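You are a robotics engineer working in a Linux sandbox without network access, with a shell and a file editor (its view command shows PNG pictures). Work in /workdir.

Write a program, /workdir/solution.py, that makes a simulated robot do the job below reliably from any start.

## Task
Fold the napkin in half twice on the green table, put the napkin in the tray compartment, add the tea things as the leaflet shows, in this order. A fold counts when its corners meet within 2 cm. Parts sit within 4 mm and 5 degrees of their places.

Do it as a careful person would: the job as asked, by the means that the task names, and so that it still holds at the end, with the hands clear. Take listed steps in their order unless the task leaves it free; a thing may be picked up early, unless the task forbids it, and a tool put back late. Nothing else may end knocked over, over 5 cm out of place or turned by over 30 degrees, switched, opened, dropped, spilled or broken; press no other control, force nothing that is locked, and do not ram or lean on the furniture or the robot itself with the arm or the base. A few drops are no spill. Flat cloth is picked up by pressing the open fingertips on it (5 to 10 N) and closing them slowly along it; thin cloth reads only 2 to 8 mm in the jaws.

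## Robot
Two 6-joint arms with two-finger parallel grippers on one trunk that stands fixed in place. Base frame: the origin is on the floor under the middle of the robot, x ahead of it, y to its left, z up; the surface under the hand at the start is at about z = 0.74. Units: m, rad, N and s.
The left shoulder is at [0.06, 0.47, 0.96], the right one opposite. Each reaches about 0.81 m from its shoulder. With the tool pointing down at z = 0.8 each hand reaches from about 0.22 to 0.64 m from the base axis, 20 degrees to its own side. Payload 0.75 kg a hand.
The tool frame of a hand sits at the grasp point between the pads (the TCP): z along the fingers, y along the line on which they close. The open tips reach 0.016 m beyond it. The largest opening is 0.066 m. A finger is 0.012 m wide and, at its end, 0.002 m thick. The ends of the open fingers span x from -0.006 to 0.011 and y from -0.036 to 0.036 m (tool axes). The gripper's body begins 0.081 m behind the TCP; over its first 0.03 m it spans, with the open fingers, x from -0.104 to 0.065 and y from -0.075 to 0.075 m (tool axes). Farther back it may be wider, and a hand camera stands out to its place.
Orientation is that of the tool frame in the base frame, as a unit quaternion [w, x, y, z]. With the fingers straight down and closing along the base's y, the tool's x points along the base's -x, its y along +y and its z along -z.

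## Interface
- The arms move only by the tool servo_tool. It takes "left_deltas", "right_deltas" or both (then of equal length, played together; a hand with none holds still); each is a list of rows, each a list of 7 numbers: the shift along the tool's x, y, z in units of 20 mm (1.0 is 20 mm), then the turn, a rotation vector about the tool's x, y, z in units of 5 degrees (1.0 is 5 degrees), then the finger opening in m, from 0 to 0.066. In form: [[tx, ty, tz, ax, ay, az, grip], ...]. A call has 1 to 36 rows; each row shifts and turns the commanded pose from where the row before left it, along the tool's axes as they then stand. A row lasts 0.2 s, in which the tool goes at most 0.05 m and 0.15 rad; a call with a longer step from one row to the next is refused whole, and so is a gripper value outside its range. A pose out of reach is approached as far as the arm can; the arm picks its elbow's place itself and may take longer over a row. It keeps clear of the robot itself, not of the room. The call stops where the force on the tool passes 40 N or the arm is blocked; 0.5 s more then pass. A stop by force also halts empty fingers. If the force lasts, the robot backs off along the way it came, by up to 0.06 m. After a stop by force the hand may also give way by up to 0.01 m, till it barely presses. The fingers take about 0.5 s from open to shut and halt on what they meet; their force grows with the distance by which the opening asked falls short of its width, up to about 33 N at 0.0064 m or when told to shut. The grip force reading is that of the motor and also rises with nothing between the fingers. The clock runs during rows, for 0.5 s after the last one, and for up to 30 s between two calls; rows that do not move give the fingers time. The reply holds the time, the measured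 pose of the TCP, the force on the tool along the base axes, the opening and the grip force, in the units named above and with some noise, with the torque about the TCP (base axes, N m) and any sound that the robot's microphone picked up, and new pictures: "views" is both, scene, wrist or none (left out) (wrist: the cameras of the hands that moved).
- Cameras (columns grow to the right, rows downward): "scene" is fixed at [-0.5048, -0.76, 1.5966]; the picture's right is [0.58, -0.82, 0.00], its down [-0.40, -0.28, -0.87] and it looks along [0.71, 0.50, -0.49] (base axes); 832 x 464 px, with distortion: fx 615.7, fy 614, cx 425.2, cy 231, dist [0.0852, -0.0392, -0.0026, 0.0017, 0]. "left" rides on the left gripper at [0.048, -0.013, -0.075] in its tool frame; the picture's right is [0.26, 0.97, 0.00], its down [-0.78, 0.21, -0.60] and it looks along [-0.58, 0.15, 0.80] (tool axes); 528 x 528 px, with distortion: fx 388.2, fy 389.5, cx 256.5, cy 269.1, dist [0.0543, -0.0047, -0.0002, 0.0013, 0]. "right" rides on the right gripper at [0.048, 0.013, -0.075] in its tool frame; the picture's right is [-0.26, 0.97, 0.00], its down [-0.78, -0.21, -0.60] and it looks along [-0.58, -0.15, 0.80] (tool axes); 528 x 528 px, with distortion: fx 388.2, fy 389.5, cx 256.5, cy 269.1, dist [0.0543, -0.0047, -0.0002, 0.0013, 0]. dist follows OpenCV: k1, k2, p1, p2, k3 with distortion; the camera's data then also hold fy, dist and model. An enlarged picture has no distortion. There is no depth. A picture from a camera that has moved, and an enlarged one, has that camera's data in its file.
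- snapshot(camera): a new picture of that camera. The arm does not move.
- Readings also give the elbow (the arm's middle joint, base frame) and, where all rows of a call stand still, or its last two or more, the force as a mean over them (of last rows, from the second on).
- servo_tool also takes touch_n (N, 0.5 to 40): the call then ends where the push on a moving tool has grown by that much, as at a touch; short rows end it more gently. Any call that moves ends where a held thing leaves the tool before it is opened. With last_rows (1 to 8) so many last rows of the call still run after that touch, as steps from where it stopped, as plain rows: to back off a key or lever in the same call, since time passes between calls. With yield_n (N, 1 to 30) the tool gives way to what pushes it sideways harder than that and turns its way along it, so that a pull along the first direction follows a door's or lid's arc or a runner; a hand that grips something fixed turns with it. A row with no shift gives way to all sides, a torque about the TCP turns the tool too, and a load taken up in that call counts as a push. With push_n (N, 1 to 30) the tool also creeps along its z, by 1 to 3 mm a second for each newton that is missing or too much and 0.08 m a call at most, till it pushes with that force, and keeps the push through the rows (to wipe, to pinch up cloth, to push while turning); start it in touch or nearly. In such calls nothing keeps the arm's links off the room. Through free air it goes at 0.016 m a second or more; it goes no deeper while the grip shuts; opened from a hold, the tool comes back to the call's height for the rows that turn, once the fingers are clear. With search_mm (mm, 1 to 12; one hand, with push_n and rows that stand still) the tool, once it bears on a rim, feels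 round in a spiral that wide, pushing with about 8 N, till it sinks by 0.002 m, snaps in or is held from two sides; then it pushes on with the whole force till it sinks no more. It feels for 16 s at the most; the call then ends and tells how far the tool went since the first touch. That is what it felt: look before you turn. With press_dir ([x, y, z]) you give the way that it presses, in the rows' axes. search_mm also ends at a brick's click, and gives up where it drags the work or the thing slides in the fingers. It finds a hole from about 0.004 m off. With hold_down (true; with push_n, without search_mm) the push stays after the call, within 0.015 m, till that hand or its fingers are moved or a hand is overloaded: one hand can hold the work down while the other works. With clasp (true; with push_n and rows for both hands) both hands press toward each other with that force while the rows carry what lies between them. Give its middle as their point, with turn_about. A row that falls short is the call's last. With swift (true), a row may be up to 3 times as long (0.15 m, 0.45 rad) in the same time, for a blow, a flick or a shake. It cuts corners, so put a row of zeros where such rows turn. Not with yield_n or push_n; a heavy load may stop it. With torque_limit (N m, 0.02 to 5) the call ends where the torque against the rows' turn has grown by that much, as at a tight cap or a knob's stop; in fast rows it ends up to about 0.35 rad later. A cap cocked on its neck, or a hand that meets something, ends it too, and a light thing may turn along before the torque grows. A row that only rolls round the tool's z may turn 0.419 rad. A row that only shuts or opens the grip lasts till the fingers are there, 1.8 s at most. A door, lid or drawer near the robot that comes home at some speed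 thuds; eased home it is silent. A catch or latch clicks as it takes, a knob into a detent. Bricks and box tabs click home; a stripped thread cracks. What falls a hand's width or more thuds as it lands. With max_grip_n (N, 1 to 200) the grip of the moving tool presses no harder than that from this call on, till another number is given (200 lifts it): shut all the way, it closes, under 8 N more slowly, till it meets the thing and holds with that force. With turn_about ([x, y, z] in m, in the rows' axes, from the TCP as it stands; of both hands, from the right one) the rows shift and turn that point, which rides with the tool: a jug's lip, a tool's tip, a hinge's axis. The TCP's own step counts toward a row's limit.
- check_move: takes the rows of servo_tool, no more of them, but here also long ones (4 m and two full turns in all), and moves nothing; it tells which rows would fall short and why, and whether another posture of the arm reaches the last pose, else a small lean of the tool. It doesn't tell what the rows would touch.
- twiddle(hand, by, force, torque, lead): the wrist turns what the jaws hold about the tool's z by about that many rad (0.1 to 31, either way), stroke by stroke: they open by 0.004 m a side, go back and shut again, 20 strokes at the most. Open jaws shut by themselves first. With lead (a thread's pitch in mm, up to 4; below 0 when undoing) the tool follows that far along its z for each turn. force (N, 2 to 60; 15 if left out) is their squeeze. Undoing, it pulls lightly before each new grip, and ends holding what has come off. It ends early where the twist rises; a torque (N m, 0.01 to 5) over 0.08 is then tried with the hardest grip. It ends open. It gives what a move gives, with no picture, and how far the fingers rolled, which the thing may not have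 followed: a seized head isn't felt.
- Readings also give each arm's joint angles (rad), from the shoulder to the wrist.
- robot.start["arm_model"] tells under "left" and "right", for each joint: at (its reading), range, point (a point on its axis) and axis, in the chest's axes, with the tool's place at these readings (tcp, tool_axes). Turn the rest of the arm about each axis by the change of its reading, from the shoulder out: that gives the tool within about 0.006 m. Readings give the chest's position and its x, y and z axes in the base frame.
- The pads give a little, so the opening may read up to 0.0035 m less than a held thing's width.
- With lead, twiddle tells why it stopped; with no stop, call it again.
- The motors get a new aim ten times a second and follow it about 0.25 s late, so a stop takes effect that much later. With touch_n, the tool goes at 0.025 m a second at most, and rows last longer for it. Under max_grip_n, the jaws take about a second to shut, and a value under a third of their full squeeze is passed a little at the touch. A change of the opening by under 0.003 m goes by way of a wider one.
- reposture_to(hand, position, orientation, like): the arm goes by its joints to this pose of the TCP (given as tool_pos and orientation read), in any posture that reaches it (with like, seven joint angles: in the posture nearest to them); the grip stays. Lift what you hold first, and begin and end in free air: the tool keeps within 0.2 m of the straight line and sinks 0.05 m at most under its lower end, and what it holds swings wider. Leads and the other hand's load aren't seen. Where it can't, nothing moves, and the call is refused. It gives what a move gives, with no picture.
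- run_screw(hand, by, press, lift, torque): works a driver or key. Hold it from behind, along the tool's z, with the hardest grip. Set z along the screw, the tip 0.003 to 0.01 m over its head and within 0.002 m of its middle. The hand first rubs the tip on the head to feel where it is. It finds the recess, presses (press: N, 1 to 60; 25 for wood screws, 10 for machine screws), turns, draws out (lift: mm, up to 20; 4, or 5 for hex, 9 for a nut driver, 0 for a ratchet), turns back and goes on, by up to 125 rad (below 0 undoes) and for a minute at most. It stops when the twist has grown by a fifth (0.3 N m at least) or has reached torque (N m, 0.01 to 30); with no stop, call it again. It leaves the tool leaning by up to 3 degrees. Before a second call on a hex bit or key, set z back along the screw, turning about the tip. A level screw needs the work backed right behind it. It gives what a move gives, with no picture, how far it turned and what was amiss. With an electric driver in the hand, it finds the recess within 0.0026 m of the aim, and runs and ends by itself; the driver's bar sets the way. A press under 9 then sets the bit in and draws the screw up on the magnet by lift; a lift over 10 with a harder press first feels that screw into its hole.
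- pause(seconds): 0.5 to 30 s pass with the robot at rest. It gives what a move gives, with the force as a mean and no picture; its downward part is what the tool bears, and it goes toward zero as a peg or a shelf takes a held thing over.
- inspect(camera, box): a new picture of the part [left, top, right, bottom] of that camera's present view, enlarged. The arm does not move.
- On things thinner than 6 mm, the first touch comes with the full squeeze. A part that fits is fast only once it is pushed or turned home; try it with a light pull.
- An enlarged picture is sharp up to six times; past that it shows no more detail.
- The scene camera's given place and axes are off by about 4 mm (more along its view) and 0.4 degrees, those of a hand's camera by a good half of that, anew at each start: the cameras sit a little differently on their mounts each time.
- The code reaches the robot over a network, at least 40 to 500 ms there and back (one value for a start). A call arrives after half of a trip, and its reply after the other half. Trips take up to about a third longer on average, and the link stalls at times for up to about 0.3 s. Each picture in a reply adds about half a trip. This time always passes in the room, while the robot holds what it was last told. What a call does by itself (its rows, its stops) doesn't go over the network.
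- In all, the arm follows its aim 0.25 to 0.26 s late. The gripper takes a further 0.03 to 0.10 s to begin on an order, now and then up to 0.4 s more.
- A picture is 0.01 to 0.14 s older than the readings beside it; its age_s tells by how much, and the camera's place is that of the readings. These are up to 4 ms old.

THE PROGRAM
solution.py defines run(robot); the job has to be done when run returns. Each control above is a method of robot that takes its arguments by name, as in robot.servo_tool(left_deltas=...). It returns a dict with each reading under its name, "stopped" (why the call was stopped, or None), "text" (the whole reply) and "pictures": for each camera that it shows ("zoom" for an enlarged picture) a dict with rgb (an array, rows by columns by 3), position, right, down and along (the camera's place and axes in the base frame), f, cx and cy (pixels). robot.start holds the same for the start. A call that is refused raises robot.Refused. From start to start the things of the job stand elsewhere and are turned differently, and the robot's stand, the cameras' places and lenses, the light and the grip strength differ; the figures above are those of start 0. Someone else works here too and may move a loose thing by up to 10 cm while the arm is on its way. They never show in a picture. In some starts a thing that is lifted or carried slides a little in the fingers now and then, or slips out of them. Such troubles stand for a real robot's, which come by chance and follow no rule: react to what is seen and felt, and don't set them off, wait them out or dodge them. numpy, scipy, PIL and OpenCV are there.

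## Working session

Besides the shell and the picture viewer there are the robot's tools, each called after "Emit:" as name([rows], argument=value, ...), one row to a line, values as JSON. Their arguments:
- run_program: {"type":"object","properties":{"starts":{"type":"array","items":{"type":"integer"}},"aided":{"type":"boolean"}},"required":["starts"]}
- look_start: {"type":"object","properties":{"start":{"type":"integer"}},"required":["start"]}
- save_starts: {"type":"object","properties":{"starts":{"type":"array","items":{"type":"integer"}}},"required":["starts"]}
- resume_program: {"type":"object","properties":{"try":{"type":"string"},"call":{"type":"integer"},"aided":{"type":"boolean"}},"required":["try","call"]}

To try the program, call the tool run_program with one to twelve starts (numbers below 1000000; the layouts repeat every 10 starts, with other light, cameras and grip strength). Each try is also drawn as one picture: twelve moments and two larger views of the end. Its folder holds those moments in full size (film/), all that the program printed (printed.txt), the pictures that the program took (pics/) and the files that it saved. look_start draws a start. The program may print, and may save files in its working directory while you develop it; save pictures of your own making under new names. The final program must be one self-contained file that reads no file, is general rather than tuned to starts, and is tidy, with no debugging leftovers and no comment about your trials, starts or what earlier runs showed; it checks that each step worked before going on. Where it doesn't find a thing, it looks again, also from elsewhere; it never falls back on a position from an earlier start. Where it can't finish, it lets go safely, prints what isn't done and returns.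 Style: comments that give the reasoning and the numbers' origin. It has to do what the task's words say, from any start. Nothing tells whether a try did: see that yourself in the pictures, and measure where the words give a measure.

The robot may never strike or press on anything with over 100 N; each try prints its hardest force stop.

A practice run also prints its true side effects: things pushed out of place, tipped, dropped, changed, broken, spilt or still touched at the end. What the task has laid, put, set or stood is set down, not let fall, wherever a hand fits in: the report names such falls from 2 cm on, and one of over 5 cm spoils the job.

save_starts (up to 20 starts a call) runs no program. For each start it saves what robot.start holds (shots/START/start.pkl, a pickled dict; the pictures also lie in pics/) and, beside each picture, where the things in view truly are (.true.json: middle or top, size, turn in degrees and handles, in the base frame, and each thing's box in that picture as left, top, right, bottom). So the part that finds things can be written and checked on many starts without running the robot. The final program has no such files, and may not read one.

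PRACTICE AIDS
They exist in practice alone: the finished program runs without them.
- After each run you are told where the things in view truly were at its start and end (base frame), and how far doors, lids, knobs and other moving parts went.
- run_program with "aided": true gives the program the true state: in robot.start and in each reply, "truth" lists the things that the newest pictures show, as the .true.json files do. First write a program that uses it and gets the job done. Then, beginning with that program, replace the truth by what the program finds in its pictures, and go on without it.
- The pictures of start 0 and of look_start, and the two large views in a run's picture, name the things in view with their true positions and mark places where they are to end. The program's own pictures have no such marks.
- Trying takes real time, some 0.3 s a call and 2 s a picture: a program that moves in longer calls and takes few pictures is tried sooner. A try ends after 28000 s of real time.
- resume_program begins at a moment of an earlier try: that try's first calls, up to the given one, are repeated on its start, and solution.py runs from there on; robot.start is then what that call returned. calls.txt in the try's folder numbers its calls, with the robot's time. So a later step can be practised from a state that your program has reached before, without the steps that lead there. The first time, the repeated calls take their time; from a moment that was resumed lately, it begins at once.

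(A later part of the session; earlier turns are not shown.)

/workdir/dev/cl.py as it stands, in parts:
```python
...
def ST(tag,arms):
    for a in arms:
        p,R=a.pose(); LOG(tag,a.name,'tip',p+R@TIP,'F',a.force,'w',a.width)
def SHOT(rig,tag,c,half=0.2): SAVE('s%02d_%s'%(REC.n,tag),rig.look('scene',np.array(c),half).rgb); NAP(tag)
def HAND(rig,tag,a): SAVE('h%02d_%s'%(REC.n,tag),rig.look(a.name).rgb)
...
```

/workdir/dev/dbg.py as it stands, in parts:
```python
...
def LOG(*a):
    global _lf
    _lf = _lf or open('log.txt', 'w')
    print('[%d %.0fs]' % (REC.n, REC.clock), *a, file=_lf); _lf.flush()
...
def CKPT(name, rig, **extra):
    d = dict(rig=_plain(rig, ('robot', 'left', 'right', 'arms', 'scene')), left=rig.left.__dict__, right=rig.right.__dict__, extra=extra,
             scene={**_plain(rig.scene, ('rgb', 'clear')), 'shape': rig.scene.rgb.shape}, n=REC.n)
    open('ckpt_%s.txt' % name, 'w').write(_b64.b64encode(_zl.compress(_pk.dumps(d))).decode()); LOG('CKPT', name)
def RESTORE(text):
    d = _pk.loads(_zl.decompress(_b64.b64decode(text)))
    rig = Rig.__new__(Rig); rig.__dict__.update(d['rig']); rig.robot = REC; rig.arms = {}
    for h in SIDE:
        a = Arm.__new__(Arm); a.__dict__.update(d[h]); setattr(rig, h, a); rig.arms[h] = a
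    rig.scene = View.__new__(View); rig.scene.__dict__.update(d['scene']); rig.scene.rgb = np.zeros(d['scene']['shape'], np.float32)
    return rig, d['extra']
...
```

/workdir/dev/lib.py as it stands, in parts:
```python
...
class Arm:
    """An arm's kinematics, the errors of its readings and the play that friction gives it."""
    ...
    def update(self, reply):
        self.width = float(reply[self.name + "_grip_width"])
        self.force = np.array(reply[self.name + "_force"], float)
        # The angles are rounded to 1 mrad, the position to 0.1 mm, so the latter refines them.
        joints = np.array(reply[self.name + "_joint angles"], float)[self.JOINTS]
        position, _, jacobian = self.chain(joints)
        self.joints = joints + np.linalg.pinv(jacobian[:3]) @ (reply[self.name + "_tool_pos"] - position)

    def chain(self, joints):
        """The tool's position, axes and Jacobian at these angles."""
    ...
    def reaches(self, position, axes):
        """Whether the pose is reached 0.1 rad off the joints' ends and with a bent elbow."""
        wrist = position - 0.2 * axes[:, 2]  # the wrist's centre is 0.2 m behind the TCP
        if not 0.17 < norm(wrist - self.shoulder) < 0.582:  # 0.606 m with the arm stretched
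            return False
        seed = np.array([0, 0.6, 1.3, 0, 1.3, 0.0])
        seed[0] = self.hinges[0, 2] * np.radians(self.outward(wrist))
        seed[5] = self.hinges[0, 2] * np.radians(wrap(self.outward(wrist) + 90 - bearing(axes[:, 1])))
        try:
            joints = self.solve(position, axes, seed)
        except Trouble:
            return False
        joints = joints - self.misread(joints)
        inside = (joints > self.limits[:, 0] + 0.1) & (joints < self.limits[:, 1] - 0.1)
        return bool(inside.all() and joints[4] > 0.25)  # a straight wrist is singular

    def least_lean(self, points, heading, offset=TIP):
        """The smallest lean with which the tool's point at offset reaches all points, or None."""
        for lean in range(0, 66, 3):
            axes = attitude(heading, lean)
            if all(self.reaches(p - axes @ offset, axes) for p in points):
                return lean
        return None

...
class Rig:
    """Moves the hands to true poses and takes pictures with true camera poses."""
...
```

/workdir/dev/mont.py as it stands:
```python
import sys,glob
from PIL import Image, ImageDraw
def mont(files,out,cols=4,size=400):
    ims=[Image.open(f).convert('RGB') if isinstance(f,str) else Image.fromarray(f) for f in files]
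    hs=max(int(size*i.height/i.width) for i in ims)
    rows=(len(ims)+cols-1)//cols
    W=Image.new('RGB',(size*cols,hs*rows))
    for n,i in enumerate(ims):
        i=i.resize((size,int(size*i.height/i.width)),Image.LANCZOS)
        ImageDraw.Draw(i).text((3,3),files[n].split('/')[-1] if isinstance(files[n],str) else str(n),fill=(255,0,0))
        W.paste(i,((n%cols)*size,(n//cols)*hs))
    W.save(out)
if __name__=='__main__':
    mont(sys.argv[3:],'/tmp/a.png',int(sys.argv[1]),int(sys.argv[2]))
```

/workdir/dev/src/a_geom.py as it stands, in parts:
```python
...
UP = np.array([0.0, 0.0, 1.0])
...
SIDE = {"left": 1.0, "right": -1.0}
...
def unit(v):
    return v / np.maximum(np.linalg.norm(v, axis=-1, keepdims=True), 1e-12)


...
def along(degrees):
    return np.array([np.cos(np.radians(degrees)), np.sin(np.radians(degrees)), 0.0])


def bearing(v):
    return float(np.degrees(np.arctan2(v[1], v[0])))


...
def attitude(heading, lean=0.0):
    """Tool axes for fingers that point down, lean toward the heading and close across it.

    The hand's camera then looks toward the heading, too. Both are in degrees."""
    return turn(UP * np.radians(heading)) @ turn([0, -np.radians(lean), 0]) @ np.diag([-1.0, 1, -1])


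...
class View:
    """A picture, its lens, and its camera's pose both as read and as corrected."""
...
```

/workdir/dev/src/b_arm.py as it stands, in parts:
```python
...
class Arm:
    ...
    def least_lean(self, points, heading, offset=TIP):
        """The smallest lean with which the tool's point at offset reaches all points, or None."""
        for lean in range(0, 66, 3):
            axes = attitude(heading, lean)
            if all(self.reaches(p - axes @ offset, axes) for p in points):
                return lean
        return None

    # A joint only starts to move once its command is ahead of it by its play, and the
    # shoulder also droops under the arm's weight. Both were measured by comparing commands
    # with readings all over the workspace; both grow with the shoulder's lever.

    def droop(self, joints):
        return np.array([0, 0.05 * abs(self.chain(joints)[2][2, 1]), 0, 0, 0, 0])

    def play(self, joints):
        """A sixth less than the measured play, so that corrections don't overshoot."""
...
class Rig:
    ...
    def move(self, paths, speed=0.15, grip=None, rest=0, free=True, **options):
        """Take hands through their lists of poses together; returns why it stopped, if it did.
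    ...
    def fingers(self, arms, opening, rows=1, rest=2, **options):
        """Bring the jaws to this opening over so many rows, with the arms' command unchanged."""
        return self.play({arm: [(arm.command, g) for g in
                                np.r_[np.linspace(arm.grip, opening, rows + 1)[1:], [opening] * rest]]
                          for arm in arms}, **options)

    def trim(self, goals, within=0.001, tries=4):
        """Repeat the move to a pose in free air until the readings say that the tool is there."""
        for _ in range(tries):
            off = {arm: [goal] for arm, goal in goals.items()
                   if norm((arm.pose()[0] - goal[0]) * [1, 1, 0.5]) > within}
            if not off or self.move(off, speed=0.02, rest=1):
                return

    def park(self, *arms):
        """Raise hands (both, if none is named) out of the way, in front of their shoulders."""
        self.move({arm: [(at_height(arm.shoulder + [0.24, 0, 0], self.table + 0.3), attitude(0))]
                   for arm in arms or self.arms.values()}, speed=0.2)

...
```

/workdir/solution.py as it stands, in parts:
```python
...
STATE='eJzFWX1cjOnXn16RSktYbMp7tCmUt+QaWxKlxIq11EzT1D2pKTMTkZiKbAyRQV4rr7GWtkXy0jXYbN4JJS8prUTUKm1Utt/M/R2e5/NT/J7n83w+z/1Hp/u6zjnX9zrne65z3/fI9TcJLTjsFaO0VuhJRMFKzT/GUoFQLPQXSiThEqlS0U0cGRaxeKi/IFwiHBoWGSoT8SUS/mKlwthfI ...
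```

```bash
cd /workdir && cat dev/src/c_calib.py; cat dev/dbg.py; cat dev/mk.sh; cat dev/cl.py; cat dev/last.sh; cat dev/e6.py
```

```text
# ---------------------------------------------------------------- calibration
#
# The hands are read up to 6 degrees off, which is centimetres on the table. The fruit slices
# printed on the flat napkin are seen from several postures, and the arms' errors, the cameras'
# errors, the table's height and the slices' places are fitted together.

# Outline of a finger as its hand's camera sees it, measured from pictures: three lines in tool
# axes, y counted from the jaw's face. They are the outer edge, the tip and the inner edge.
FINGER_EDGES = 1e-3 * np.array([[[12.1, 11.5, -4.5], [8.05, 2.9, 15.5]],
                                [[8.05, 0.0, 15.5], [-1.6, 0.0, 15.6]],
                                [[-1.6, 0.0, 15.6], [-10.6, 2.5, -9.4]]])

# Postures for the left hand (mirrored for the right): the TCP's x and y from the napkin's
# middle, its height, then heading, lean and roll. Every joint has to vary to be told apart.
CALIBRATION_POSES = [(-0.17, 0.13, 0.25, -45, 0, 0), (-0.06, 0.14, 0.20, -50, -18, 0),
                     (0.04, 0.19, 0.17, -115, 0, 0), (-0.06, 0.15, 0.14, -60, 24, 0),
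                     (-0.18, 0.13, 0.14, -10, 0, -15), (-0.20, 0.25, 0.16, -62, 5, 12)]


def find_slices(view, middle, half):
    """Round coloured spots on a bright ground: rows of x, y, z, radius and two hue numbers."""
    grid = Grid(middle, half, 0.001)
    image, seen = view.from_above(grid)
    image = cv2.GaussianBlur(image, (0, 0), 0.8)
    # Closing with a square wider than any slice (5 cm) leaves the cloth's own colour.
    ground = cv2.morphologyEx(image, cv2.MORPH_CLOSE, np.ones((61, 61), np.uint8))
    tint = image / np.maximum(ground, 1)
    spots = ((tint.min(2) < 0.74) | ~seen).astype(np.uint8)
    spots = cv2.morphologyEx(spots, cv2.MORPH_CLOSE, grid.disc(0.005))  # across the white spokes
    found = []
    for contour in cv2.findContours(spots, cv2.RETR_LIST, cv2.CHAIN_APPROX_NONE)[0]:
        hull = cv2.convexHull(contour)
        m = cv2.moments(hull)
        radius = np.sqrt(m["m00"] / np.pi)
        if not 12 < radius < 32 or radius < 0.88 * cv2.minEnclosingCircle(hull)[1]:
            continue
        cell = np.array([m["m10"], m["m01"]]) / m["m00"]
        ring = np.array([along(a)[:2] for a in range(0, 360, 6)])
        rings = (cell + ring * np.array([0.5 * radius, 0.7 * radius, radius + 4])[:, None, None])
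        colours = cv2.remap(image, rings.astype(np.float32), None, cv2.INTER_LINEAR)
        white = np.median(colours[2], 0)
        colour = colours[:2].mean((0, 1)) / np.maximum(white, 1)
        whole = np.percentile(colours[2].min(1), 3) > 0.7 * white.min()
        if whole and white.min() > 0.65 * white.max() and colour.max() > 0.7 and np.ptp(colour) > 0.15:
            found.append(np.r_[grid.point(cell), radius * grid.step, np.diff(colour), white])
    return np.reshape(found, (-1, 9))


def finger_shift(arm, view):
    """How far the camera is off its mount, from the outline of the wide open fingers."""
    shares = np.linspace(0.15, 0.85, 8)[:, None]
    points, tangents = [], []
    for side in (1, -1):
        for a, b in (FINGER_EDGES + [0, OPEN / 2, 0]) * [1, side, 1]:
            points += list(a + shares * (b - a))
            tangents += [side * (b - a)] * len(shares)
    points, tangents = np.array(points), np.array(tangents)
    grey = np.sqrt(cv2.GaussianBlur(view.rgb.max(2), (0, 0), 0.8))
    place, axes = arm.mount(view, 0 * arm.errors)
    shift = np.zeros(3)
    for reach in (30, 12, 4):    # pixels; a millimetre is four of them
        pixels, normals = view.normals(points, tangents, (place + shift, axes))
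        line = pixels[:, None] + normals[:, None] * np.arange(-reach, reach, 0.5)[:, None]
        rise = np.gradient(view.sample(line, grey if reach > 4 else grey ** 2), axis=1)
        edges = line[np.arange(len(line)), rise.argmax(1)]
        shift = best_fit(lambda s: ((view.project(points, (place + s, axes)) - edges) * normals).sum(1),
                         shift, 0.5)
    return shift


def match_slices(views, middle, within):
    """Give the slices of all views common numbers; returns their places and the sightings."""
    known, sightings = [], []
    for view in views:
        numbers, slices = [], find_slices(view, middle, 0.3)
        for spot in slices:
            # Slices of one colour and size lie 15 cm apart, well beyond any error of the arms.
            like = [k for k, other in enumerate(known) if norm(other[:2] - spot[:2]) < within
                    and abs(other[3] - spot[3]) < 0.004 and norm(other[4:6] - spot[4:6]) < 0.17]
            if not like:
                like = [len(known)]
                known.append(spot)
            numbers.append(min(like, key=lambda k: norm(known[k][:2] - spot[:2])))
        sightings.append((view, np.array(numbers, int), slices))
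    counts = np.bincount(np.concatenate([s[1] for s in sightings]), minlength=len(known))
    often = counts >= 3
    renumber = np.cumsum(often) - 1
    return (np.reshape(known, (-1, 9))[often, :2],
            [(view, renumber[n[often[n]]], view.project(s[often[n], :3]), s[often[n], 6:])
             for view, n, s in sightings if often[n].sum() >= 3])


def fit_errors(rig, views, middle, within, shifts):
    """Fit all errors to the views. Returns the slices' middle and the worst view's misfit (px)."""
    places, sightings = match_slices(views, at_height(middle, rig.table), within)
    if any(sum(s[0].camera == name for s in sightings) < 4 for name in rig.arms):
        return middle, np.inf
    n = len(Arm.SPREAD)
    spread = np.r_[Arm.SPREAD, Arm.SPREAD, [0.005] * 3, [0.007] * 3, 0.02]
    prior = np.r_[np.zeros(2 * n + 6), 0.74]
    for k, name in enumerate(rig.arms):
        prior[k * n + 10:k * n + 13], spread[k * n + 10:k * n + 13] = shifts[name], 0.0005

    def misfits(x):
        points = np.c_[x[len(prior):].reshape(-1, 2), np.full(len(places), x[len(prior) - 1])]
        errors = {"left": x[:n], "right": x[n:2 * n], "scene": x[2 * n:2 * n + 6]}
        for view, numbers, pixels, _ in sightings:
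            e = errors[view.camera]
            if view.camera == "scene":
                pose = view.read[0] + e[:3], turn(e[3:]) @ view.read[1]
            else:
                pose = rig.arms[view.camera].camera_pose(view, e)
            yield (view.project(points[numbers], pose) - pixels).ravel()

    x = np.r_[rig.left.errors, rig.right.errors, rig.scene_errors, rig.table, places.ravel()]
    x = best_fit(lambda x: np.concatenate(list(misfits(x))), x, 2.0, 5,
                 np.r_[prior, places.ravel()], np.r_[spread, np.ones(places.size)])
    rig.left.errors, rig.right.errors, rig.scene_errors = x[:n], x[n:2 * n], x[2 * n:2 * n + 6]
    rig.table = x[len(prior) - 1]
    for view in views + [rig.scene]:
        rig.locate(view)
    rig.whites = {name: np.concatenate([s[3] for s in sightings if s[0].camera == name] + [np.zeros((0, 3))])
                  for name in ("left", "right", "scene")}
    worst = max(np.median(np.abs(m)) for m in misfits(x))
    return at_height(x[len(prior):].reshape(-1, 2).mean(0), rig.table), worst


def find_print(rig):
    """The rough middle of the flat napkin, from whichever camera shows enough of its print."""
    for heading in (-50, -20, -80):
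        rig.move({arm: [(np.array([0.29, 0.2 * SIDE[name], rig.table + 0.29]),
                         attitude(heading * SIDE[name]))] for name, arm in rig.arms.items()},
                 speed=0.2, grip=OPEN, rest=1)
        for camera in ("right", "left", "scene"):
            slices = find_slices(rig.look(camera), [0.55, 0, rig.table], 0.5)
            if len(slices) >= 8:
                near = np.linalg.norm(slices[:, :3] - np.median(slices[:, :3], 0), axis=1) < 0.25
                return (slices[near, :3].min(0) + slices[near, :3].max(0)) / 2
    raise Trouble("no flat napkin was found")


def calibrate(rig):
    """Calibrate arms and cameras on the flat napkin; returns its middle."""
    for _ in range(3):
        middle, views = find_print(rig), []
        for x, y, z, heading, lean, roll in CALIBRATION_POSES:
            goals = {}
            for name, arm in rig.arms.items():
                side = SIDE[name]
                axes = attitude(side * heading, lean) @ turn([np.radians(side * roll), 0, 0])
                position = middle + [x, side * y, z]
                for _ in range(20):
                    if arm.reaches(position, axes):
                        goals[arm] = [(position, axes)]
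                        break
                    position = position - 0.015 * along(arm.outward(position))
            rig.move(goals, speed=0.2, rest=2)
            views += [rig.look(arm.name) for arm in goals]
        rig.park()
        views.append(rig.look("scene", middle))
        shifts = {name: np.median([finger_shift(arm, v) for v in views if v.camera == name], 0)
                  for name, arm in rig.arms.items()}
        # The second round finds the slices anew, in pictures that are now laid out truly.
        for within in (0.065, 0.012):
            middle, worst = fit_errors(rig, views, middle, within, shifts)
        # A view that fits worse than this means that the napkin was moved meanwhile.
        if worst < 3.0:
            for name, whites in rig.whites.items():
                if len(whites):
                    rig.white[name] = np.median(whites / whites.mean(1)[:, None], 0).astype(np.float32)
            return middle
        for arm in rig.arms.values():
            arm.errors = 0 * arm.errors
        rig.scene_errors, rig.table = np.zeros(6), 0.74
    raise Trouble("the cameras could not be calibrated on the napkin")



# ======== development harness (not part of the final program)
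import pickle as _pk, base64 as _b64, zlib as _zl, time as _tm, traceback as _tb, sys as _sys
np.set_printoptions(precision=4, suppress=True, linewidth=200)
class Rec:
    def __init__(s, robot):
        s._r = robot; s.start = robot.start; s.Refused = robot.Refused; s.n = 0; s.truth = {}; s.clock = 0
        s._f = open('calls.pkl', 'wb'); s._dump(('start', {}, dict(robot.start))); s._see(robot.start)
    def _dump(s, x):
        n, kw, r = x; r = dict(r)
        r['pictures'] = {k: {**p, 'rgb': cv2.imencode('.png', p['rgb'])[1]} for k, p in (r.get('pictures') or {}).items()}
        _pk.dump((n, kw, r), s._f); s._f.flush()
    def _see(s, r):
        for t in r.get('truth') or []: s.truth[t['name']] = t
        s.clock = r.get('clock', s.clock)
    def __getattr__(s, name):
        def f(**kw):
            r = getattr(s._r, name)(**kw); s.n += 1; s._dump((name, kw, r)); s._see(r); s.last = r
            if r.get('stopped'): LOG('STOPPED', r['stopped'])
            for l in r['text'].split('\n'):
                if 'sound' in l or 'heard' in l: LOG('SOUND', l)
            return r
        return f
REC = None; _lf = None
def LOG(*a):
    global _lf
    _lf = _lf or open('log.txt', 'w')
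    print('[%d %.0fs]' % (REC.n, REC.clock), *a, file=_lf); _lf.flush()
def _plain(o, skip): return {k: v for k, v in o.__dict__.items() if k not in skip}
def CKPT(name, rig, **extra):
    d = dict(rig=_plain(rig, ('robot', 'left', 'right', 'arms', 'scene')), left=rig.left.__dict__, right=rig.right.__dict__, extra=extra,
             scene={**_plain(rig.scene, ('rgb', 'clear')), 'shape': rig.scene.rgb.shape}, n=REC.n)
    open('ckpt_%s.txt' % name, 'w').write(_b64.b64encode(_zl.compress(_pk.dumps(d))).decode()); LOG('CKPT', name)
def RESTORE(text):
    d = _pk.loads(_zl.decompress(_b64.b64decode(text)))
    rig = Rig.__new__(Rig); rig.__dict__.update(d['rig']); rig.robot = REC; rig.arms = {}
    for h in SIDE:
        a = Arm.__new__(Arm); a.__dict__.update(d[h]); setattr(rig, h, a); rig.arms[h] = a
    rig.scene = View.__new__(View); rig.scene.__dict__.update(d['scene']); rig.scene.rgb = np.zeros(d['scene']['shape'], np.float32)
    return rig, d['extra']
_look = Rig.look
def _look2(self, *a, **k):
    v = _look(self, *a, **k); v.n = REC.n
    d = _plain(v, ('rgb', 'clear')); d.update(white=self.white.get(v.camera), table=self.table, truth=dict(REC.truth), caller=[f.name for f in _tb.extract_stack()[-5:-1]],
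        arms={h: dict(x.__dict__) for h, x in self.arms.items()})
    with open('views.pkl', 'ab') as f: _pk.dump(d, f)
    return v
Rig.look = _look2
def SAVE(name, img): cv2.imwrite(name + '.png', np.clip(img, 0, 255).astype(np.uint8)[..., ::-1])
def run(robot):
    global REC
    REC = Rec(robot); t0 = _tm.time()
    try: main(REC)
    except Exception: LOG(_tb.format_exc()); print(_tb.format_exc()[-600:])
    LOG('real time', _tm.time() - t0, 'cpu', _tm.process_time())
#!/bin/bash
# usage: mk.sh experiment.py [checkpoint file]
cd /workdir; cat dev/src/*.py > dev/lib.py; cat dev/lib.py dev/dbg.py $1 > solution.py
[ -n "$2" ] && echo "STATE='$(cat $2)'" >> solution.py
python3 -m py_compile solution.py
def NAP(tag=''):
    t=REC.truth['napkin']; LOG(tag,'own',t['own_corners'],'top',t['top_z'],'open',t['lies_open'],{k:v for k,v in t.items() if k not in ('name','centre','corners','own_corners','top_z','lies_open')}); return np.array(t['own_corners'])
def ST(tag,arms):
    for a in arms:
        p,R=a.pose(); LOG(tag,a.name,'tip',p+R@TIP,'F',a.force,'w',a.width)
def SHOT(rig,tag,c,half=0.2): SAVE('s%02d_%s'%(REC.n,tag),rig.look('scene',np.array(c),half).rgb); NAP(tag)
def HAND(rig,tag,a): SAVE('h%02d_%s'%(REC.n,tag),rig.look(a.name).rgb)
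def tip(p,R): return (np.array(p)-R@TIP,R)
#!/bin/bash
cd /workdir; d=$(ls -d runs/* | tail -1); echo $d; cut -c1-230 $d/log.txt; python3 dev/mont.py ${1:-3} ${2:-550} $(ls $d/s[0-9]*.png); ls $d/h[0-9]*.png >/dev/null 2>&1 && python3 -c "
import sys,glob;sys.path.insert(0,'dev');from mont import mont;mont(sorted(glob.glob('$d/h[0-9]*.png')),'/tmp/b.png',4,400)"; true
def NAP(tag=''):
    t=REC.truth['napkin']; LOG(tag,'own',t['own_corners'],'top',t['top_z'],'open',t['lies_open'],{k:v for k,v in t.items() if k not in ('name','centre','corners','own_corners','top_z','lies_open')}); return np.array(t['own_corners'])
def ST(tag,arms):
    for a in arms:
        p,R=a.pose(); LOG(tag,a.name,'tip',p+R@TIP,'F',a.force,'w',a.width)
def SHOT(rig,tag,c,half=0.2): SAVE('s%02d_%s'%(REC.n,tag),rig.look('scene',np.array(c),half).rgb); NAP(tag)
def HAND(rig,tag,a): SAVE('h%02d_%s'%(REC.n,tag),rig.look(a.name).rgb)
def tip(p,R): return (np.array(p)-R@TIP,R)
def main(robot):
    rig,ex=RESTORE(STATE); m=ex['middle']; L,R=rig.left,rig.right; z=0.74
    C=np.array([[0.306, 0.191, 0.74], [0.323, -0.128, 0.74], [0.642, -0.111, 0.74], [0.625, 0.208, 0.74]])
    ex_=unit(C[3]-C[0]); ey=unit(C[0]-C[1]); w=0.035
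    P={L:C[3]-ex_*0.010-ey*(w/2+0.006),R:C[2]-ex_*0.010+ey*(w/2+0.006)}
    Q={a:P[a]-ex_*0.30 for a in P}
    hd=bearing(ex_); lean={a:a.least_lean([P[a]-UP*0.015],hd) for a in P}; LOG(list(lean.values()))
    A={a:attitude(hd,lean[a]) for a in P}
    rig.move({a:[tip(P[a]-ex_*0.1+UP*0.14,A[a]),tip(P[a]+UP*0.05-ex_*0.02,A[a]),tip(P[a]+UP*0.012,A[a])] for a in P},grip=w,rest=1)
    rig.trim({a:tip(P[a]+UP*0.010,A[a]) for a in P},0.0015); ST('hover',P)
    rig.move({a:[tip(P[a]-UP*0.012,A[a])] for a in P},speed=0.03,rest=1,free=False); ST('press',P)
    HAND(rig,'press',R)
    rig.fingers(P,0,rows=10); ST('shut',P)
    HAND(rig,'shut',R); SHOT(rig,'shut',P[R],0.08)
    def arc(a,t,H=0.11): return tip((P[a]+Q[a])/2+(P[a]-Q[a])/2*np.cos(t)+UP*(H*np.sin(t)+0.008),A[a])
    rig.move({a:[arc(a,t) for t in np.linspace(0,0.8,5)] for a in P},speed=0.08,free=False); ST('up',P); SHOT(rig,'up',m+UP*0.04); HAND(rig,'up',R)
    rig.move({a:[arc(a,t) for t in np.linspace(1,2.4,7)] for a in P},speed=0.08,free=False); ST('mid',P); SHOT(rig,'mid',m)
    rig.move({a:[arc(a,t) for t in np.linspace(2.6,np.pi,4)] for a in P},speed=0.08,free=False); ST('down',P); SHOT(rig,'down',m); HAND(rig,'down',R)
    rig.fingers(P,0.03,rows=4); SHOT(rig,'open',m)
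    rig.move({a:[tip(Q[a]+UP*0.1-ex_*0.03,A[a])] for a in P},speed=0.08); rig.park(); SHOT(rig,'end',m)
    CKPT('fold1',rig,middle=m)
```

```bash
cd /workdir && python3 - <<'E'
import re
p='dev/src/b_arm.py'; s=open(p).read()
s=s.replace('''"""Whether the pose is reached 0.1 rad off the joints' ends and with a bent elbow."""''','''"""Whether the pose is reached 0.04 rad off the joints' ends and with a bent elbow."""''')
s=s.replace("< 0.582:","< 0.594:")
s=s.replace("(joints > self.limits[:, 0] + 0.1) & (joints < self.limits[:, 1] - 0.1)","(joints > self.limits[:, 0] + 0.04) & (joints < self.limits[:, 1] - 0.04)")
open(p,'w').write(s)
E
cat dev/src/*.py > dev/lib.py
cat > /tmp/t.py <<'E'
import sys; sys.path.insert(0,'/workdir/dev')
exec(open('/workdir/dev/lib.py').read()); exec(open('/workdir/dev/dbg.py').read())
rig,ex=RESTORE(open('/workdir/runs/007_start1/ckpt_cal.txt').read())
print(rig.right.limits, rig.right.errors, rig.left.errors)
for dx in (0,0.05):
  for hd in (3,15,30,45):
    print(dx,hd,rig.right.least_lean([np.array([0.632+dx,-0.088,0.725])],hd), rig.left.least_lean([np.array([0.616+dx,0.184,0.725])],-hd))
E
python3 /tmp/t.py
```

```text
[[-3.0543  3.0543]
 [-1.8151  1.2217]
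 [ 0.0349  3.1067]
 [-3.0543  3.0543]
 [-1.8326  2.1991]
 [-3.0543  3.0543]] [-0.0025 -0.0023  0.0051  0.0082 -0.0077 -0.034  -0.0001 -0.0041 -0.0018 -0.0043 -0.0014  0.0011 -0.0005 -0.0015 -0.0009 -0.0003] [ 0.01    0.0011  0.0007 -0.033  -0.0091  0.0824 -0.0006  0.0018 -0.002  -0.0021 -0.0019 -0.0002  0.0029  0.0012  0.0012 -0.0007]
0 3 45 12
0 15 36 12
0 30 33 12
0 45 33 12
0.05 3 None 30
0.05 15 None 27
0.05 30 None 27
0.05 45 None 27
```

View /workdir/start0/pics/000_scene.png

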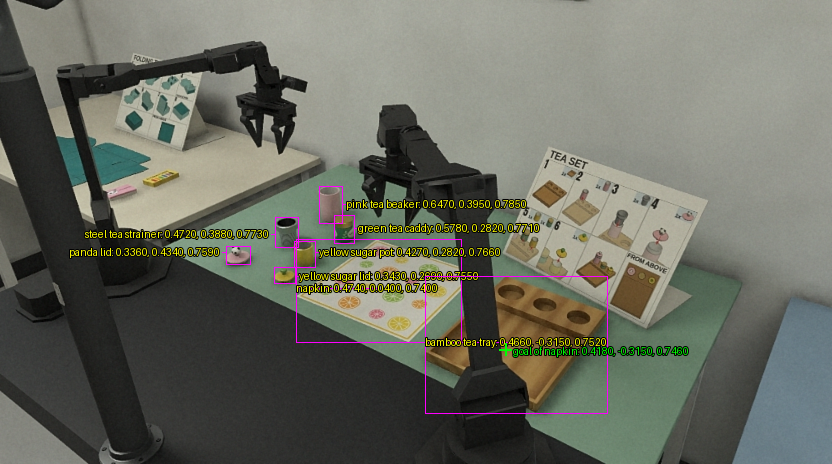

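```bash
cd /workdir && python3 - <<'E'
s=open('dev/e6.py').read()
s=s.replace("hd=bearing(ex_); lean={a:a.least_lean([P[a]-UP*0.015],hd) for a in P}","hd={L:3,R:20}; lean={a:a.least_lean([P[a]-UP*0.015],hd[a]) for a in P}").replace("attitude(hd,lean[a])","attitude(hd[a],lean[a])")
open('dev/e6.py','w').write(s)
E
dev/mk.sh dev/e6.py runs/007_start1/ckpt_cal.txt
```

```text
(no output)
```

Emit:
resume_program(try="007_start1", call=22, aided=true)

```text
start 1: the program ran to its end; ended at 62 s after 23 calls; force stops 0; side effects: none; picture: runs/009_start1/film.png
truly, at the start (base frame, m): napkin middle [0.474, 0.04, 0.74], its own corners [[0.306, 0.191, 0.74], [0.323, -0.128, 0.74], [0.642, -0.111, 0.74], [0.625, 0.208, 0.74]], 100% lying open; green table top [0.614, 0.0, 0.74], turned -90.0 degrees; tray compartment top [0.418, -0.315, 0.746], turned -90.0 degrees; pink tea beaker middle [0.69, 0.318, 0.785], turned -56.0 degrees; steel tea strainer middle [0.537, 0.449, 0.773], turned -92.0 degrees; panda lid middle [0.315, 0.407, 0.759], turned -72.0 degrees; green tea caddy middle [0.692, 0.176, 0.771], turned -94.0 degrees; yellow sugar pot middle [0.556, 0.322, 0.766], turned -77.0 degrees; yellow sugar lid middle [0.475, 0.318, 0.755], turned -106.0 degrees
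truly, at the end (base frame, m): napkin middle [0.383, 0.096, 0.741], its own corners [[0.221, 0.081, 0.67], [0.433, -0.103, 0.74], [0.549, 0.068, 0.742], [0.324, 0.178, 0.753]], 69% lying open; green table top [0.614, 0.0, 0.74], turned -90.0 degrees; tray compartment top [0.418, -0.315, 0.746], turned -90.0 degrees; pink tea beaker middle [0.69, 0.318, 0.785], turned -56.0 degrees; steel tea strainer middle [0.537, 0.449, 0.773], turned -92.0 degrees; panda lid middle [0.315, 0.407, 0.759], turned -72.0 degrees; green tea caddy middle [0.692, 0.176, 0.771], turned -94.0 degrees; yellow sugar pot middle [0.556, 0.322, 0.766], turned -77.0 degrees; bamboo tea tray middle [0.466, -0.315, 0.752], turned -90.0 degrees
```

```bash
cd /workdir && dev/last.sh
```

```text
runs/009_start1
[0 25s] [15, 33]
[5 36s] hover left tip [0.6155 0.1851 0.7468] F [ 24.5 -15.   -6.3] w 0.0347
[5 36s] hover right tip [ 0.6306 -0.0886  0.7514] F [-2.2 -2.3 -1.9] w 0.0354
[6 38s] press left tip [0.6202 0.1819 0.7427] F [-18.6  10.9  12.2] w 0.0347
[6 38s] press right tip [ 0.6375 -0.0826  0.7451] F [-10.4  -7.9  10.5] w 0.0354
[8 42s] shut left tip [0.6235 0.1791 0.7428] F [ 1.1 -1.6 11.3] w 0.0017
[8 42s] shut right tip [ 0.637  -0.0793  0.745 ] F [6.9 5.2 8.8] w 0.0
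[10 42s] shut own [[0.332, 0.197, 0.74], [0.354, -0.122, 0.74], [0.64, -0.088, 0.74], [0.632, 0.189, 0.74]] top 0.752 open 0.92 {}
[11 45s] up left tip [0.5707 0.1811 0.8251] F [ 20.4 -11.3  -2.2] w 0.0017
[11 45s] up right tip [ 0.5851 -0.0899  0.8263] F [18.2 15.2 -4.3] w 0.0
[12 45s] up own [[0.305, 0.191, 0.74], [0.373, -0.122, 0.74], [0.653, -0.05, 0.74], [0.578, 0.191, 0.818]] top 0.834 open 0.85 {}
[14 51s] mid left tip [0.3549 0.1713 0.8225] F [ 9.  -9.4 -3.1] w 0.0017
[14 51s] mid right tip [ 0.3673 -0.1017  0.8214] F [ 7.5 10.  -3.7] w 0.0
[15 51s] mid own [[0.213, 0.097, 0.69], [0.431, -0.109, 0.74], [0.559, 0.052, 0.742], [0.363, 0.181, 0.815]] top 0.831 open 0.69 {}
[16 53s] down left tip [0.3148 0.1706 0.7505] F [ 2.7 -2.7  4.3] w 0.0017
[16 53s] down right tip [ 0.3275 -0.1047  0.7494] F [1.8 0.8 4.7] w 0.0
[17 53s] down own [[0.222, 0.081, 0.669], [0.433, -0.102, 0.74], [0.545, 0.067, 0.742], [0.323, 0.18, 0.743]] top 0.768 open 0.68 {}
[20 56s] open own [[0.221, 0.081, 0.67], [0.433, -0.103, 0.74], [0.548, 0.067, 0.742], [0.326, 0.175, 0.752]] top 0.765 open 0.69 {}
[23 61s] end own [[0.221, 0.081, 0.67], [0.433, -0.103, 0.74], [0.549, 0.068, 0.742], [0.324, 0.178, 0.753]] top 0.764 open 0.69 {}
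[23 61s] CKPT fold1
[23 61s] real time 99.58988308906555 cpu 1.141228718
```

View /tmp/a.png

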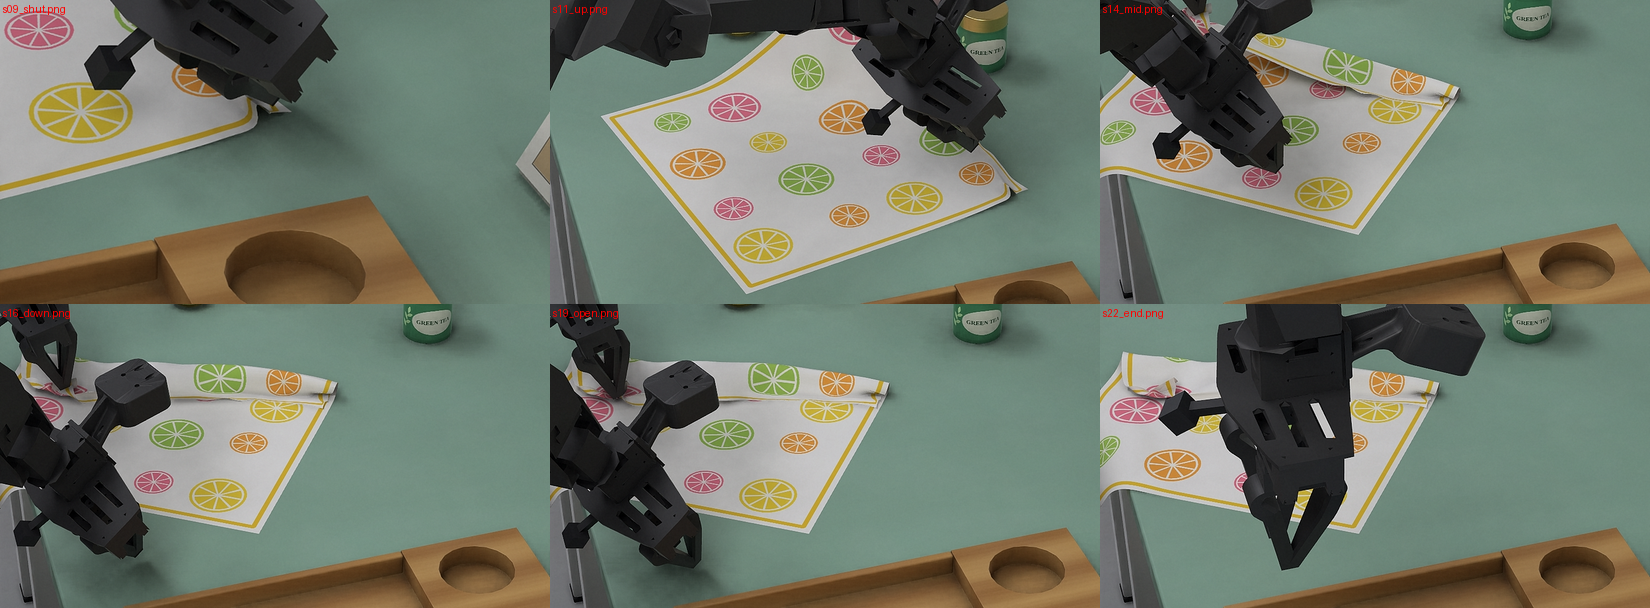

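View /tmp/b.png

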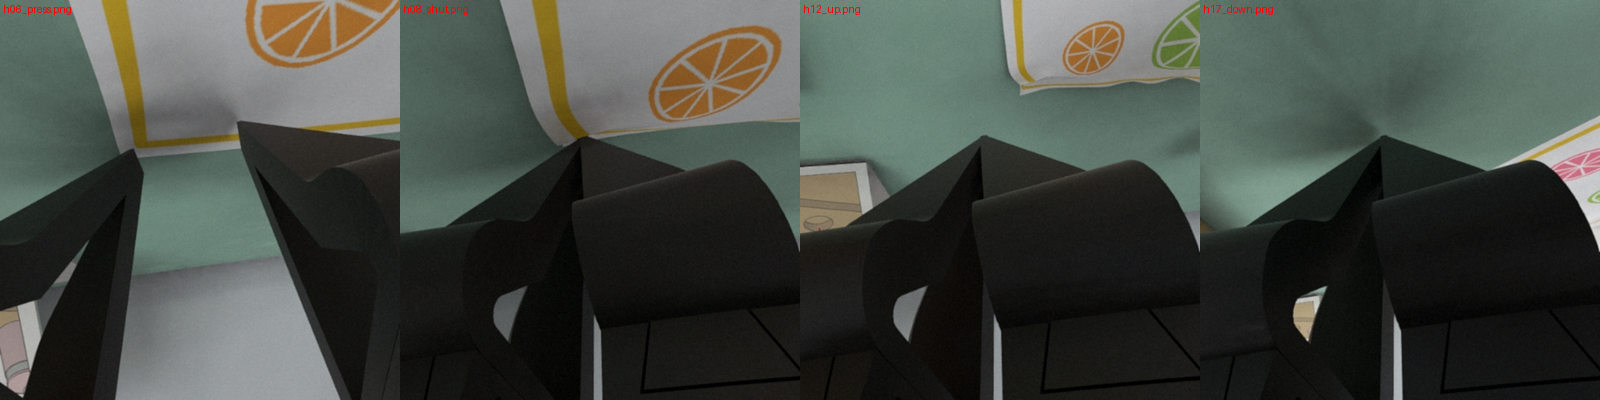

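```bash
cd /workdir && cat > dev/off.py <<'E'
"""offline helpers: load a run"""
import pickle, glob, sys, os, json
sys.path.insert(0,'/workdir/dev')
for _f in sorted(glob.glob('/workdir/dev/src/*.py')): exec(compile(open(_f).read(),_f,'exec'))
_lk=Rig.look
exec(open('/workdir/dev/dbg.py').read()); Rig.look=_lk
from mont import mont
def stream(p):
    out=[]
    with open(p,'rb') as f:
        while True:
            try: out.append(pickle.load(f))
            except Exception: return out
def load_views(run, want=None):
    calls=stream(run+'/calls.pkl'); out=[]
    for d in stream(run+'/views.pkl'):
        if want and not want(d): continue
        v=View.__new__(View); v.__dict__.update(d)
        p=list(calls[d['n']][2]['pictures'].values())[0]
        v.rgb=cv2.imdecode(p['rgb'],1).astype(np.float32)/(1 if d['white'] is None else d['white']); v.clear=np.ones(v.rgb.shape[:2],np.float32)
        out.append(v)
    return out
def rig_of(v):
    rig=Rig.__new__(Rig); rig.arms={}; rig.table=v.table
    for h in SIDE:
        a=Arm.__new__(Arm); a.__dict__.update(v.arms[h]); setattr(rig,h,a); rig.arms[h]=a
    return rig
E
cat > /tmp/t.py <<'E'
exec(open('/workdir/dev/off.py').read())
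X=[];Y=[]
for run in ['runs/007_start1','runs/009_start1','runs/006_start0','runs/006_start8']:
    calls=stream(run+'/calls.pkl')
    for d in stream(run+'/views.pkl'):
        k=d['n']
        while calls[k][0] not in('servo_tool','start'): k-=1
        r=calls[k][2]
        for h in SIDE:
            a=Arm.__new__(Arm); a.__dict__.update(d['arms'][h])
            J=a.chain(a.joints)[2]
            X.append(np.r_[a.aim-a.joints,J[2],run[-1]=='1',h=='left']); Y.append(J.T@np.r_[r[h+'_force'],r[h+'_torque']])
X=np.array(X);Y=np.array(Y)
for h in (0,1):
  s=(X[:,12]==1)&(X[:,13]==h)
  for j in range(6):
    A=np.c_[X[s,j],X[s,6+j],np.ones(s.sum())]; c=np.linalg.lstsq(A,Y[s,j],rcond=None)[0]
    print(h,j,c,'res',np.std(A@c-Y[s,j]).round(3),'range',Y[s,j].min().round(2),Y[s,j].max().round(2))
E
python3 /tmp/t.py
```

```text
0 0 [-19.3767   0.      -0.0554] res 0.399 range -0.59 0.92
0 1 [-22.4789  10.8509   4.4196] res 2.411 range -7.53 2.69
0 2 [-189.0465   -5.6435   -0.7278] res 2.954 range -5.49 5.79
0 3 [-3.7655  7.2235  0.0512] res 0.124 range -0.45 0.4
0 4 [-93.9814  45.5353   0.807 ] res 2.134 range -3.38 4.73
0 5 [  -2.1912 -488.5203    0.0001] res 0.036 range -0.09 0.06
1 0 [-66.7782   0.      -0.0204] res 0.341 range -0.78 0.67
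1 1 [-13.7439  11.2138   4.211 ] res 2.103 range -7.32 2.45
1 2 [-232.84      1.3336    1.0269] res 2.196 range -5.58 5.68
1 3 [12.501   3.1059  0.0083] res 0.181 range -0.34 0.27
1 4 [62.437  30.6033  0.5412] res 2.295 range -4.14 4.11
1 5 [  -0.904  -376.1285   -0.0129] res 0.037 range -0.07 0.05
```

```bash
cd /workdir && cat > /tmp/t.py <<'E'
exec(open('/workdir/dev/off.py').read())
run='runs/009_start1'
for d in stream(run+'/views.pkl')[:4]:
    for h in SIDE:
        a=Arm.__new__(Arm); a.__dict__.update(d['arms'][h])
        J=a.chain(a.joints)[2]
        print(d['n'],h,'goal-q',a.goal-a.joints,'Jz',J[2],'ahead',a.ahead)
        for w in (1,4,8):
            v=J[:3]@(np.array([1,1,1,w,w,w])*J[2]); print('   ',v/v[2],end='')
        print()
E
python3 /tmp/t.py
```

```text
7 left goal-q [ 0.0009  0.027  -0.0067 -0.0025  0.0023  0.0051] Jz [-0.     -0.6264 -0.3319 -0.021  -0.0448 -0.    ] ahead [-0.3583  1.     -1.     -0.6199 -1.      1.    ]
    [ 0.3992 -0.2165  1.    ]    [ 0.4472 -0.2234  1.    ]    [ 0.5091 -0.2324  1.    ]
7 right goal-q [-0.0029  0.0114  0.0247  0.0099 -0.0072 -0.0069] Jz [ 0.     -0.6873 -0.3893 -0.0316 -0.1006 -0.    ] ahead [ 1.  1. -1. -1. -1.  1.]
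    [0.3271 0.2464 1.    ]    [0.3705 0.283  1.    ]    [0.422  0.3264 1.    ]
9 left goal-q [-0.0006  0.0169  0.0114 -0.0006  0.007   0.0011] Jz [-0.     -0.6304 -0.3351 -0.0213 -0.0473 -0.    ] ahead [-0.3583  1.     -1.     -0.6199 -1.      1.    ]
    [ 0.3951 -0.2151  1.    ]    [ 0.4441 -0.223   1.    ]    [ 0.5071 -0.2333  1.    ]
9 right goal-q [-0.0071  0.0106  0.0216  0.0151  0.0061 -0.0089] Jz [ 0.     -0.6886 -0.3905 -0.0316 -0.1019 -0.    ] ahead [ 1.  1. -1. -1. -1.  1.]
    [0.3253 0.2477 1.    ]    [0.3676 0.2852 1.    ]    [0.4177 0.3296 1.    ]
10 left goal-q [-0.0006  0.0169  0.0114 -0.0006  0.007   0.0011] Jz [-0.     -0.6304 -0.3351 -0.0213 -0.0473 -0.    ] ahead [-0.3583  1.     -1.     -0.6199 -1.      1.    ]
    [ 0.3951 -0.2151  1.    ]    [ 0.4441 -0.223   1.    ]    [ 0.5071 -0.2333  1.    ]
10 right goal-q [-0.0071  0.0106  0.0216  0.0151  0.0061 -0.0089] Jz [ 0.     -0.6886 -0.3905 -0.0316 -0.1019 -0.    ] ahead [ 1.  1. -1. -1. -1.  1.]
    [0.3253 0.2477 1.    ]    [0.3676 0.2852 1.    ]    [0.4177 0.3296 1.    ]
12 left goal-q [ 0.0012 -0.0047  0.0035 -0.0067 -0.001   0.0046] Jz [-0.     -0.5834 -0.3261 -0.0221 -0.0387 -0.    ] ahead [ 1. -1.  1. -1. -1.  1.]
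    [ 0.3257 -0.1932  1.    ]    [ 0.3763 -0.1988  1.    ]    [ 0.4417 -0.206   1.    ]
12 right goal-q [-0.0025 -0.0013 -0.0006  0.0085  0.0015 -0.011 ] Jz [ 0.     -0.6406 -0.3801 -0.0353 -0.0924 -0.    ] ahead [ 1. -1.  1. -1. -1.  1.]
    [0.2716 0.2244 1.    ]    [0.3206 0.2666 1.    ]    [0.3789 0.3169 1.    ]
```

```bash
cd /workdir && python3 - <<'E'
p='dev/src/b_arm.py'; s=open(p).read()
s=s.replace('''    # A joint only starts''','''    def give(self):
        """The way the tool goes, per unit of rise, when the table pushes it up.

        Commanding against this way presses without skidding. The three wrist joints are taken
        to be four times as soft as the others, which matches the skid of a plumb push."""
        jacobian = self.chain(self.joints)[2]
        way = jacobian[:3] @ (jacobian[2] * [1, 1, 1, 4, 4, 4])
        return way / way[2]

    # A joint only starts''')
open(p,'w').write(s)
E
cat dev/cl.py > dev/e7.py; cat >> dev/e7.py <<'E'
def low(p,R): return (np.array(p)-R@np.array([0.008,0,0.0156]),R)
def main(robot):
    rig,ex=RESTORE(STATE); m=ex['middle']; L,R=rig.left,rig.right; z=0.74
    C=np.array([[0.306, 0.191, 0.741], [0.323, -0.128, 0.741], [0.642, -0.111, 0.741], [0.625, 0.208, 0.741]])
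    ex_=unit(C[3]-C[0]); ey=unit(C[0]-C[1]); w=0.035
    hd={L:3-45,R:3+45}
    P={L:C[3]-unit(ex_+ey)*0.034-along(hd[L])*0.004,R:C[2]-unit(ex_-ey)*0.034-along(hd[R])*0.004}
    Q={a:P[a]-2*ex_*((P[a]-C.mean(0))@ex_) for a in P}
    lean={a:a.least_lean([P[a]-UP*0.008],hd[a]) for a in P}; LOG(list(lean.values()))
    A={a:attitude(hd[a],lean[a]) for a in P}
    rig.move({a:[low(P[a]-ex_*0.1+UP*0.14,A[a]),low(P[a]+UP*0.05-ex_*0.02,A[a]),low(P[a]+UP*0.012,A[a])] for a in P},grip=w,rest=1)
    rig.trim({a:low(P[a]+UP*0.010,A[a]) for a in P},0.0015); ST('hover',P)
    rig.move({a:[low(P[a],A[a]),low(P[a]-a.give()*0.011,A[a])] for a in P},speed=0.03,rest=1,free=False); ST('press',P)
    HAND(rig,'press',R)
    rig.fingers(P,0,rows=12); ST('shut',P)
    HAND(rig,'shut',R); HAND(rig,'shut',L); SHOT(rig,'shut',m)
    def arc(a,t,H=0.11):
        s=t/np.pi
        return low((P[a]+Q[a])/2+(P[a]-Q[a])/2*np.cos(t)+UP*(H*np.sin(t)+0.008),attitude(hd[a],lean[a]*(1-s)))
    rig.move({a:[arc(a,t) for t in np.linspace(0,0.8,5)] for a in P},speed=0.08,free=False); ST('up',P); SHOT(rig,'up',m+UP*0.04); HAND(rig,'up',R); HAND(rig,'up',L)
    if min(a.width for a in P)<0.0004: return
    rig.move({a:[arc(a,t) for t in np.linspace(1,2.4,7)] for a in P},speed=0.08,free=False); ST('mid',P); SHOT(rig,'mid',m)
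    rig.move({a:[arc(a,t) for t in np.linspace(2.6,np.pi,4)] for a in P},speed=0.08,free=False); ST('down',P); SHOT(rig,'down',m-ex_*0.08); HAND(rig,'down',R)
    rig.fingers(P,0.03,rows=4); SHOT(rig,'open',m-ex_*0.08)
    rig.move({a:[low(Q[a]+UP*0.1,attitude(hd[a]))] for a in P},speed=0.08); HAND(rig,'end',R); HAND(rig,'end',L); rig.park(); SHOT(rig,'end',m-ex_*0.08)
    CKPT('fold1',rig,middle=m)
E
dev/mk.sh dev/e7.py runs/007_start1/ckpt_cal.txt
```

```text
(no output)
```

Emit:
resume_program(try="007_start1", call=22, aided=true)

```text
start 1: the program ran to its end; ended at 62 s after 14 calls; force stops 0; side effects: none; picture: runs/010_start1/film.png
truly, at the start (base frame, m): napkin middle [0.474, 0.04, 0.74], its own corners [[0.306, 0.191, 0.74], [0.323, -0.128, 0.74], [0.642, -0.111, 0.74], [0.625, 0.208, 0.74]], 100% lying open; green table top [0.614, 0.0, 0.74], turned -90.0 degrees; tray compartment top [0.418, -0.315, 0.746], turned -90.0 degrees; pink tea beaker middle [0.69, 0.318, 0.785], turned -56.0 degrees; steel tea strainer middle [0.537, 0.449, 0.773], turned -92.0 degrees; panda lid middle [0.315, 0.407, 0.759], turned -72.0 degrees; green tea caddy middle [0.692, 0.176, 0.771], turned -94.0 degrees; yellow sugar pot middle [0.556, 0.322, 0.766], turned -77.0 degrees; yellow sugar lid middle [0.475, 0.318, 0.755], turned -106.0 degrees
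truly, at the end (base frame, m): napkin middle [0.489, 0.046, 0.74], its own corners [[0.32, 0.194, 0.74], [0.345, -0.125, 0.74], [0.634, -0.094, 0.74], [0.622, 0.2, 0.743]], 95% lying open; green table top [0.614, 0.0, 0.74], turned -90.0 degrees; tray compartment top [0.418, -0.315, 0.746], turned -90.0 degrees; pink tea beaker middle [0.69, 0.318, 0.785], turned -56.0 degrees; steel tea strainer middle [0.537, 0.449, 0.773], turned -92.0 degrees; panda lid middle [0.315, 0.407, 0.759], turned -72.0 degrees; green tea caddy middle [0.692, 0.176, 0.771], turned -94.0 degrees; yellow sugar pot middle [0.556, 0.322, 0.766], turned -77.0 degrees; yellow sugar lid middle [0.475, 0.318, 0.755], turned -106.0 degrees; bamboo tea tray middle [0.466, -0.315, 0.752], turned -90.0 degrees; tea tray leaflet middle [0.83, -0.371, 0.873], turned -87.0 degrees
```

```bash
cd /workdir && dev/last.sh
```

```text
runs/010_start1
[0 25s] [6, 27]
[4 35s] hover left tip [0.6039 0.1813 0.7528] F [ 6.  -2.3 -4.6] w 0.0347
[4 35s] hover right tip [ 0.6168 -0.088   0.7521] F [-2.6 -1.9 -7.4] w 0.0354
[5 36s] press left tip [0.6028 0.1818 0.7421] F [ 25.3 -12.5  -0.4] w 0.0347
[5 36s] press right tip [ 0.6186 -0.0881  0.7446] F [22.4 13.5 -0.2] w 0.0354
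[7 57s] shut left tip [0.6016 0.1808 0.7421] F [12.5 -7.2  0.3] w 0.002
[7 57s] shut right tip [ 0.6165 -0.0876  0.7458] F [ 3.4  1.3 -1.6] w 0.0
[10 57s] shut own [[0.32, 0.194, 0.74], [0.345, -0.125, 0.74], [0.634, -0.094, 0.74], [0.621, 0.2, 0.742]] top 0.747 open 0.95 {}
[11 61s] up left tip [0.5607 0.1813 0.8285] F [ 23.7 -12.2  -1.5] w 0.0
[11 61s] up right tip [ 0.5765 -0.0888  0.8289] F [17.6 11.9 -3.6] w 0.0
[12 61s] up own [[0.32, 0.194, 0.74], [0.345, -0.125, 0.74], [0.634, -0.094, 0.74], [0.622, 0.2, 0.743]] top 0.748 open 0.95 {}
[14 61s] real time 80.57354092597961 cpu 0.801498752
```

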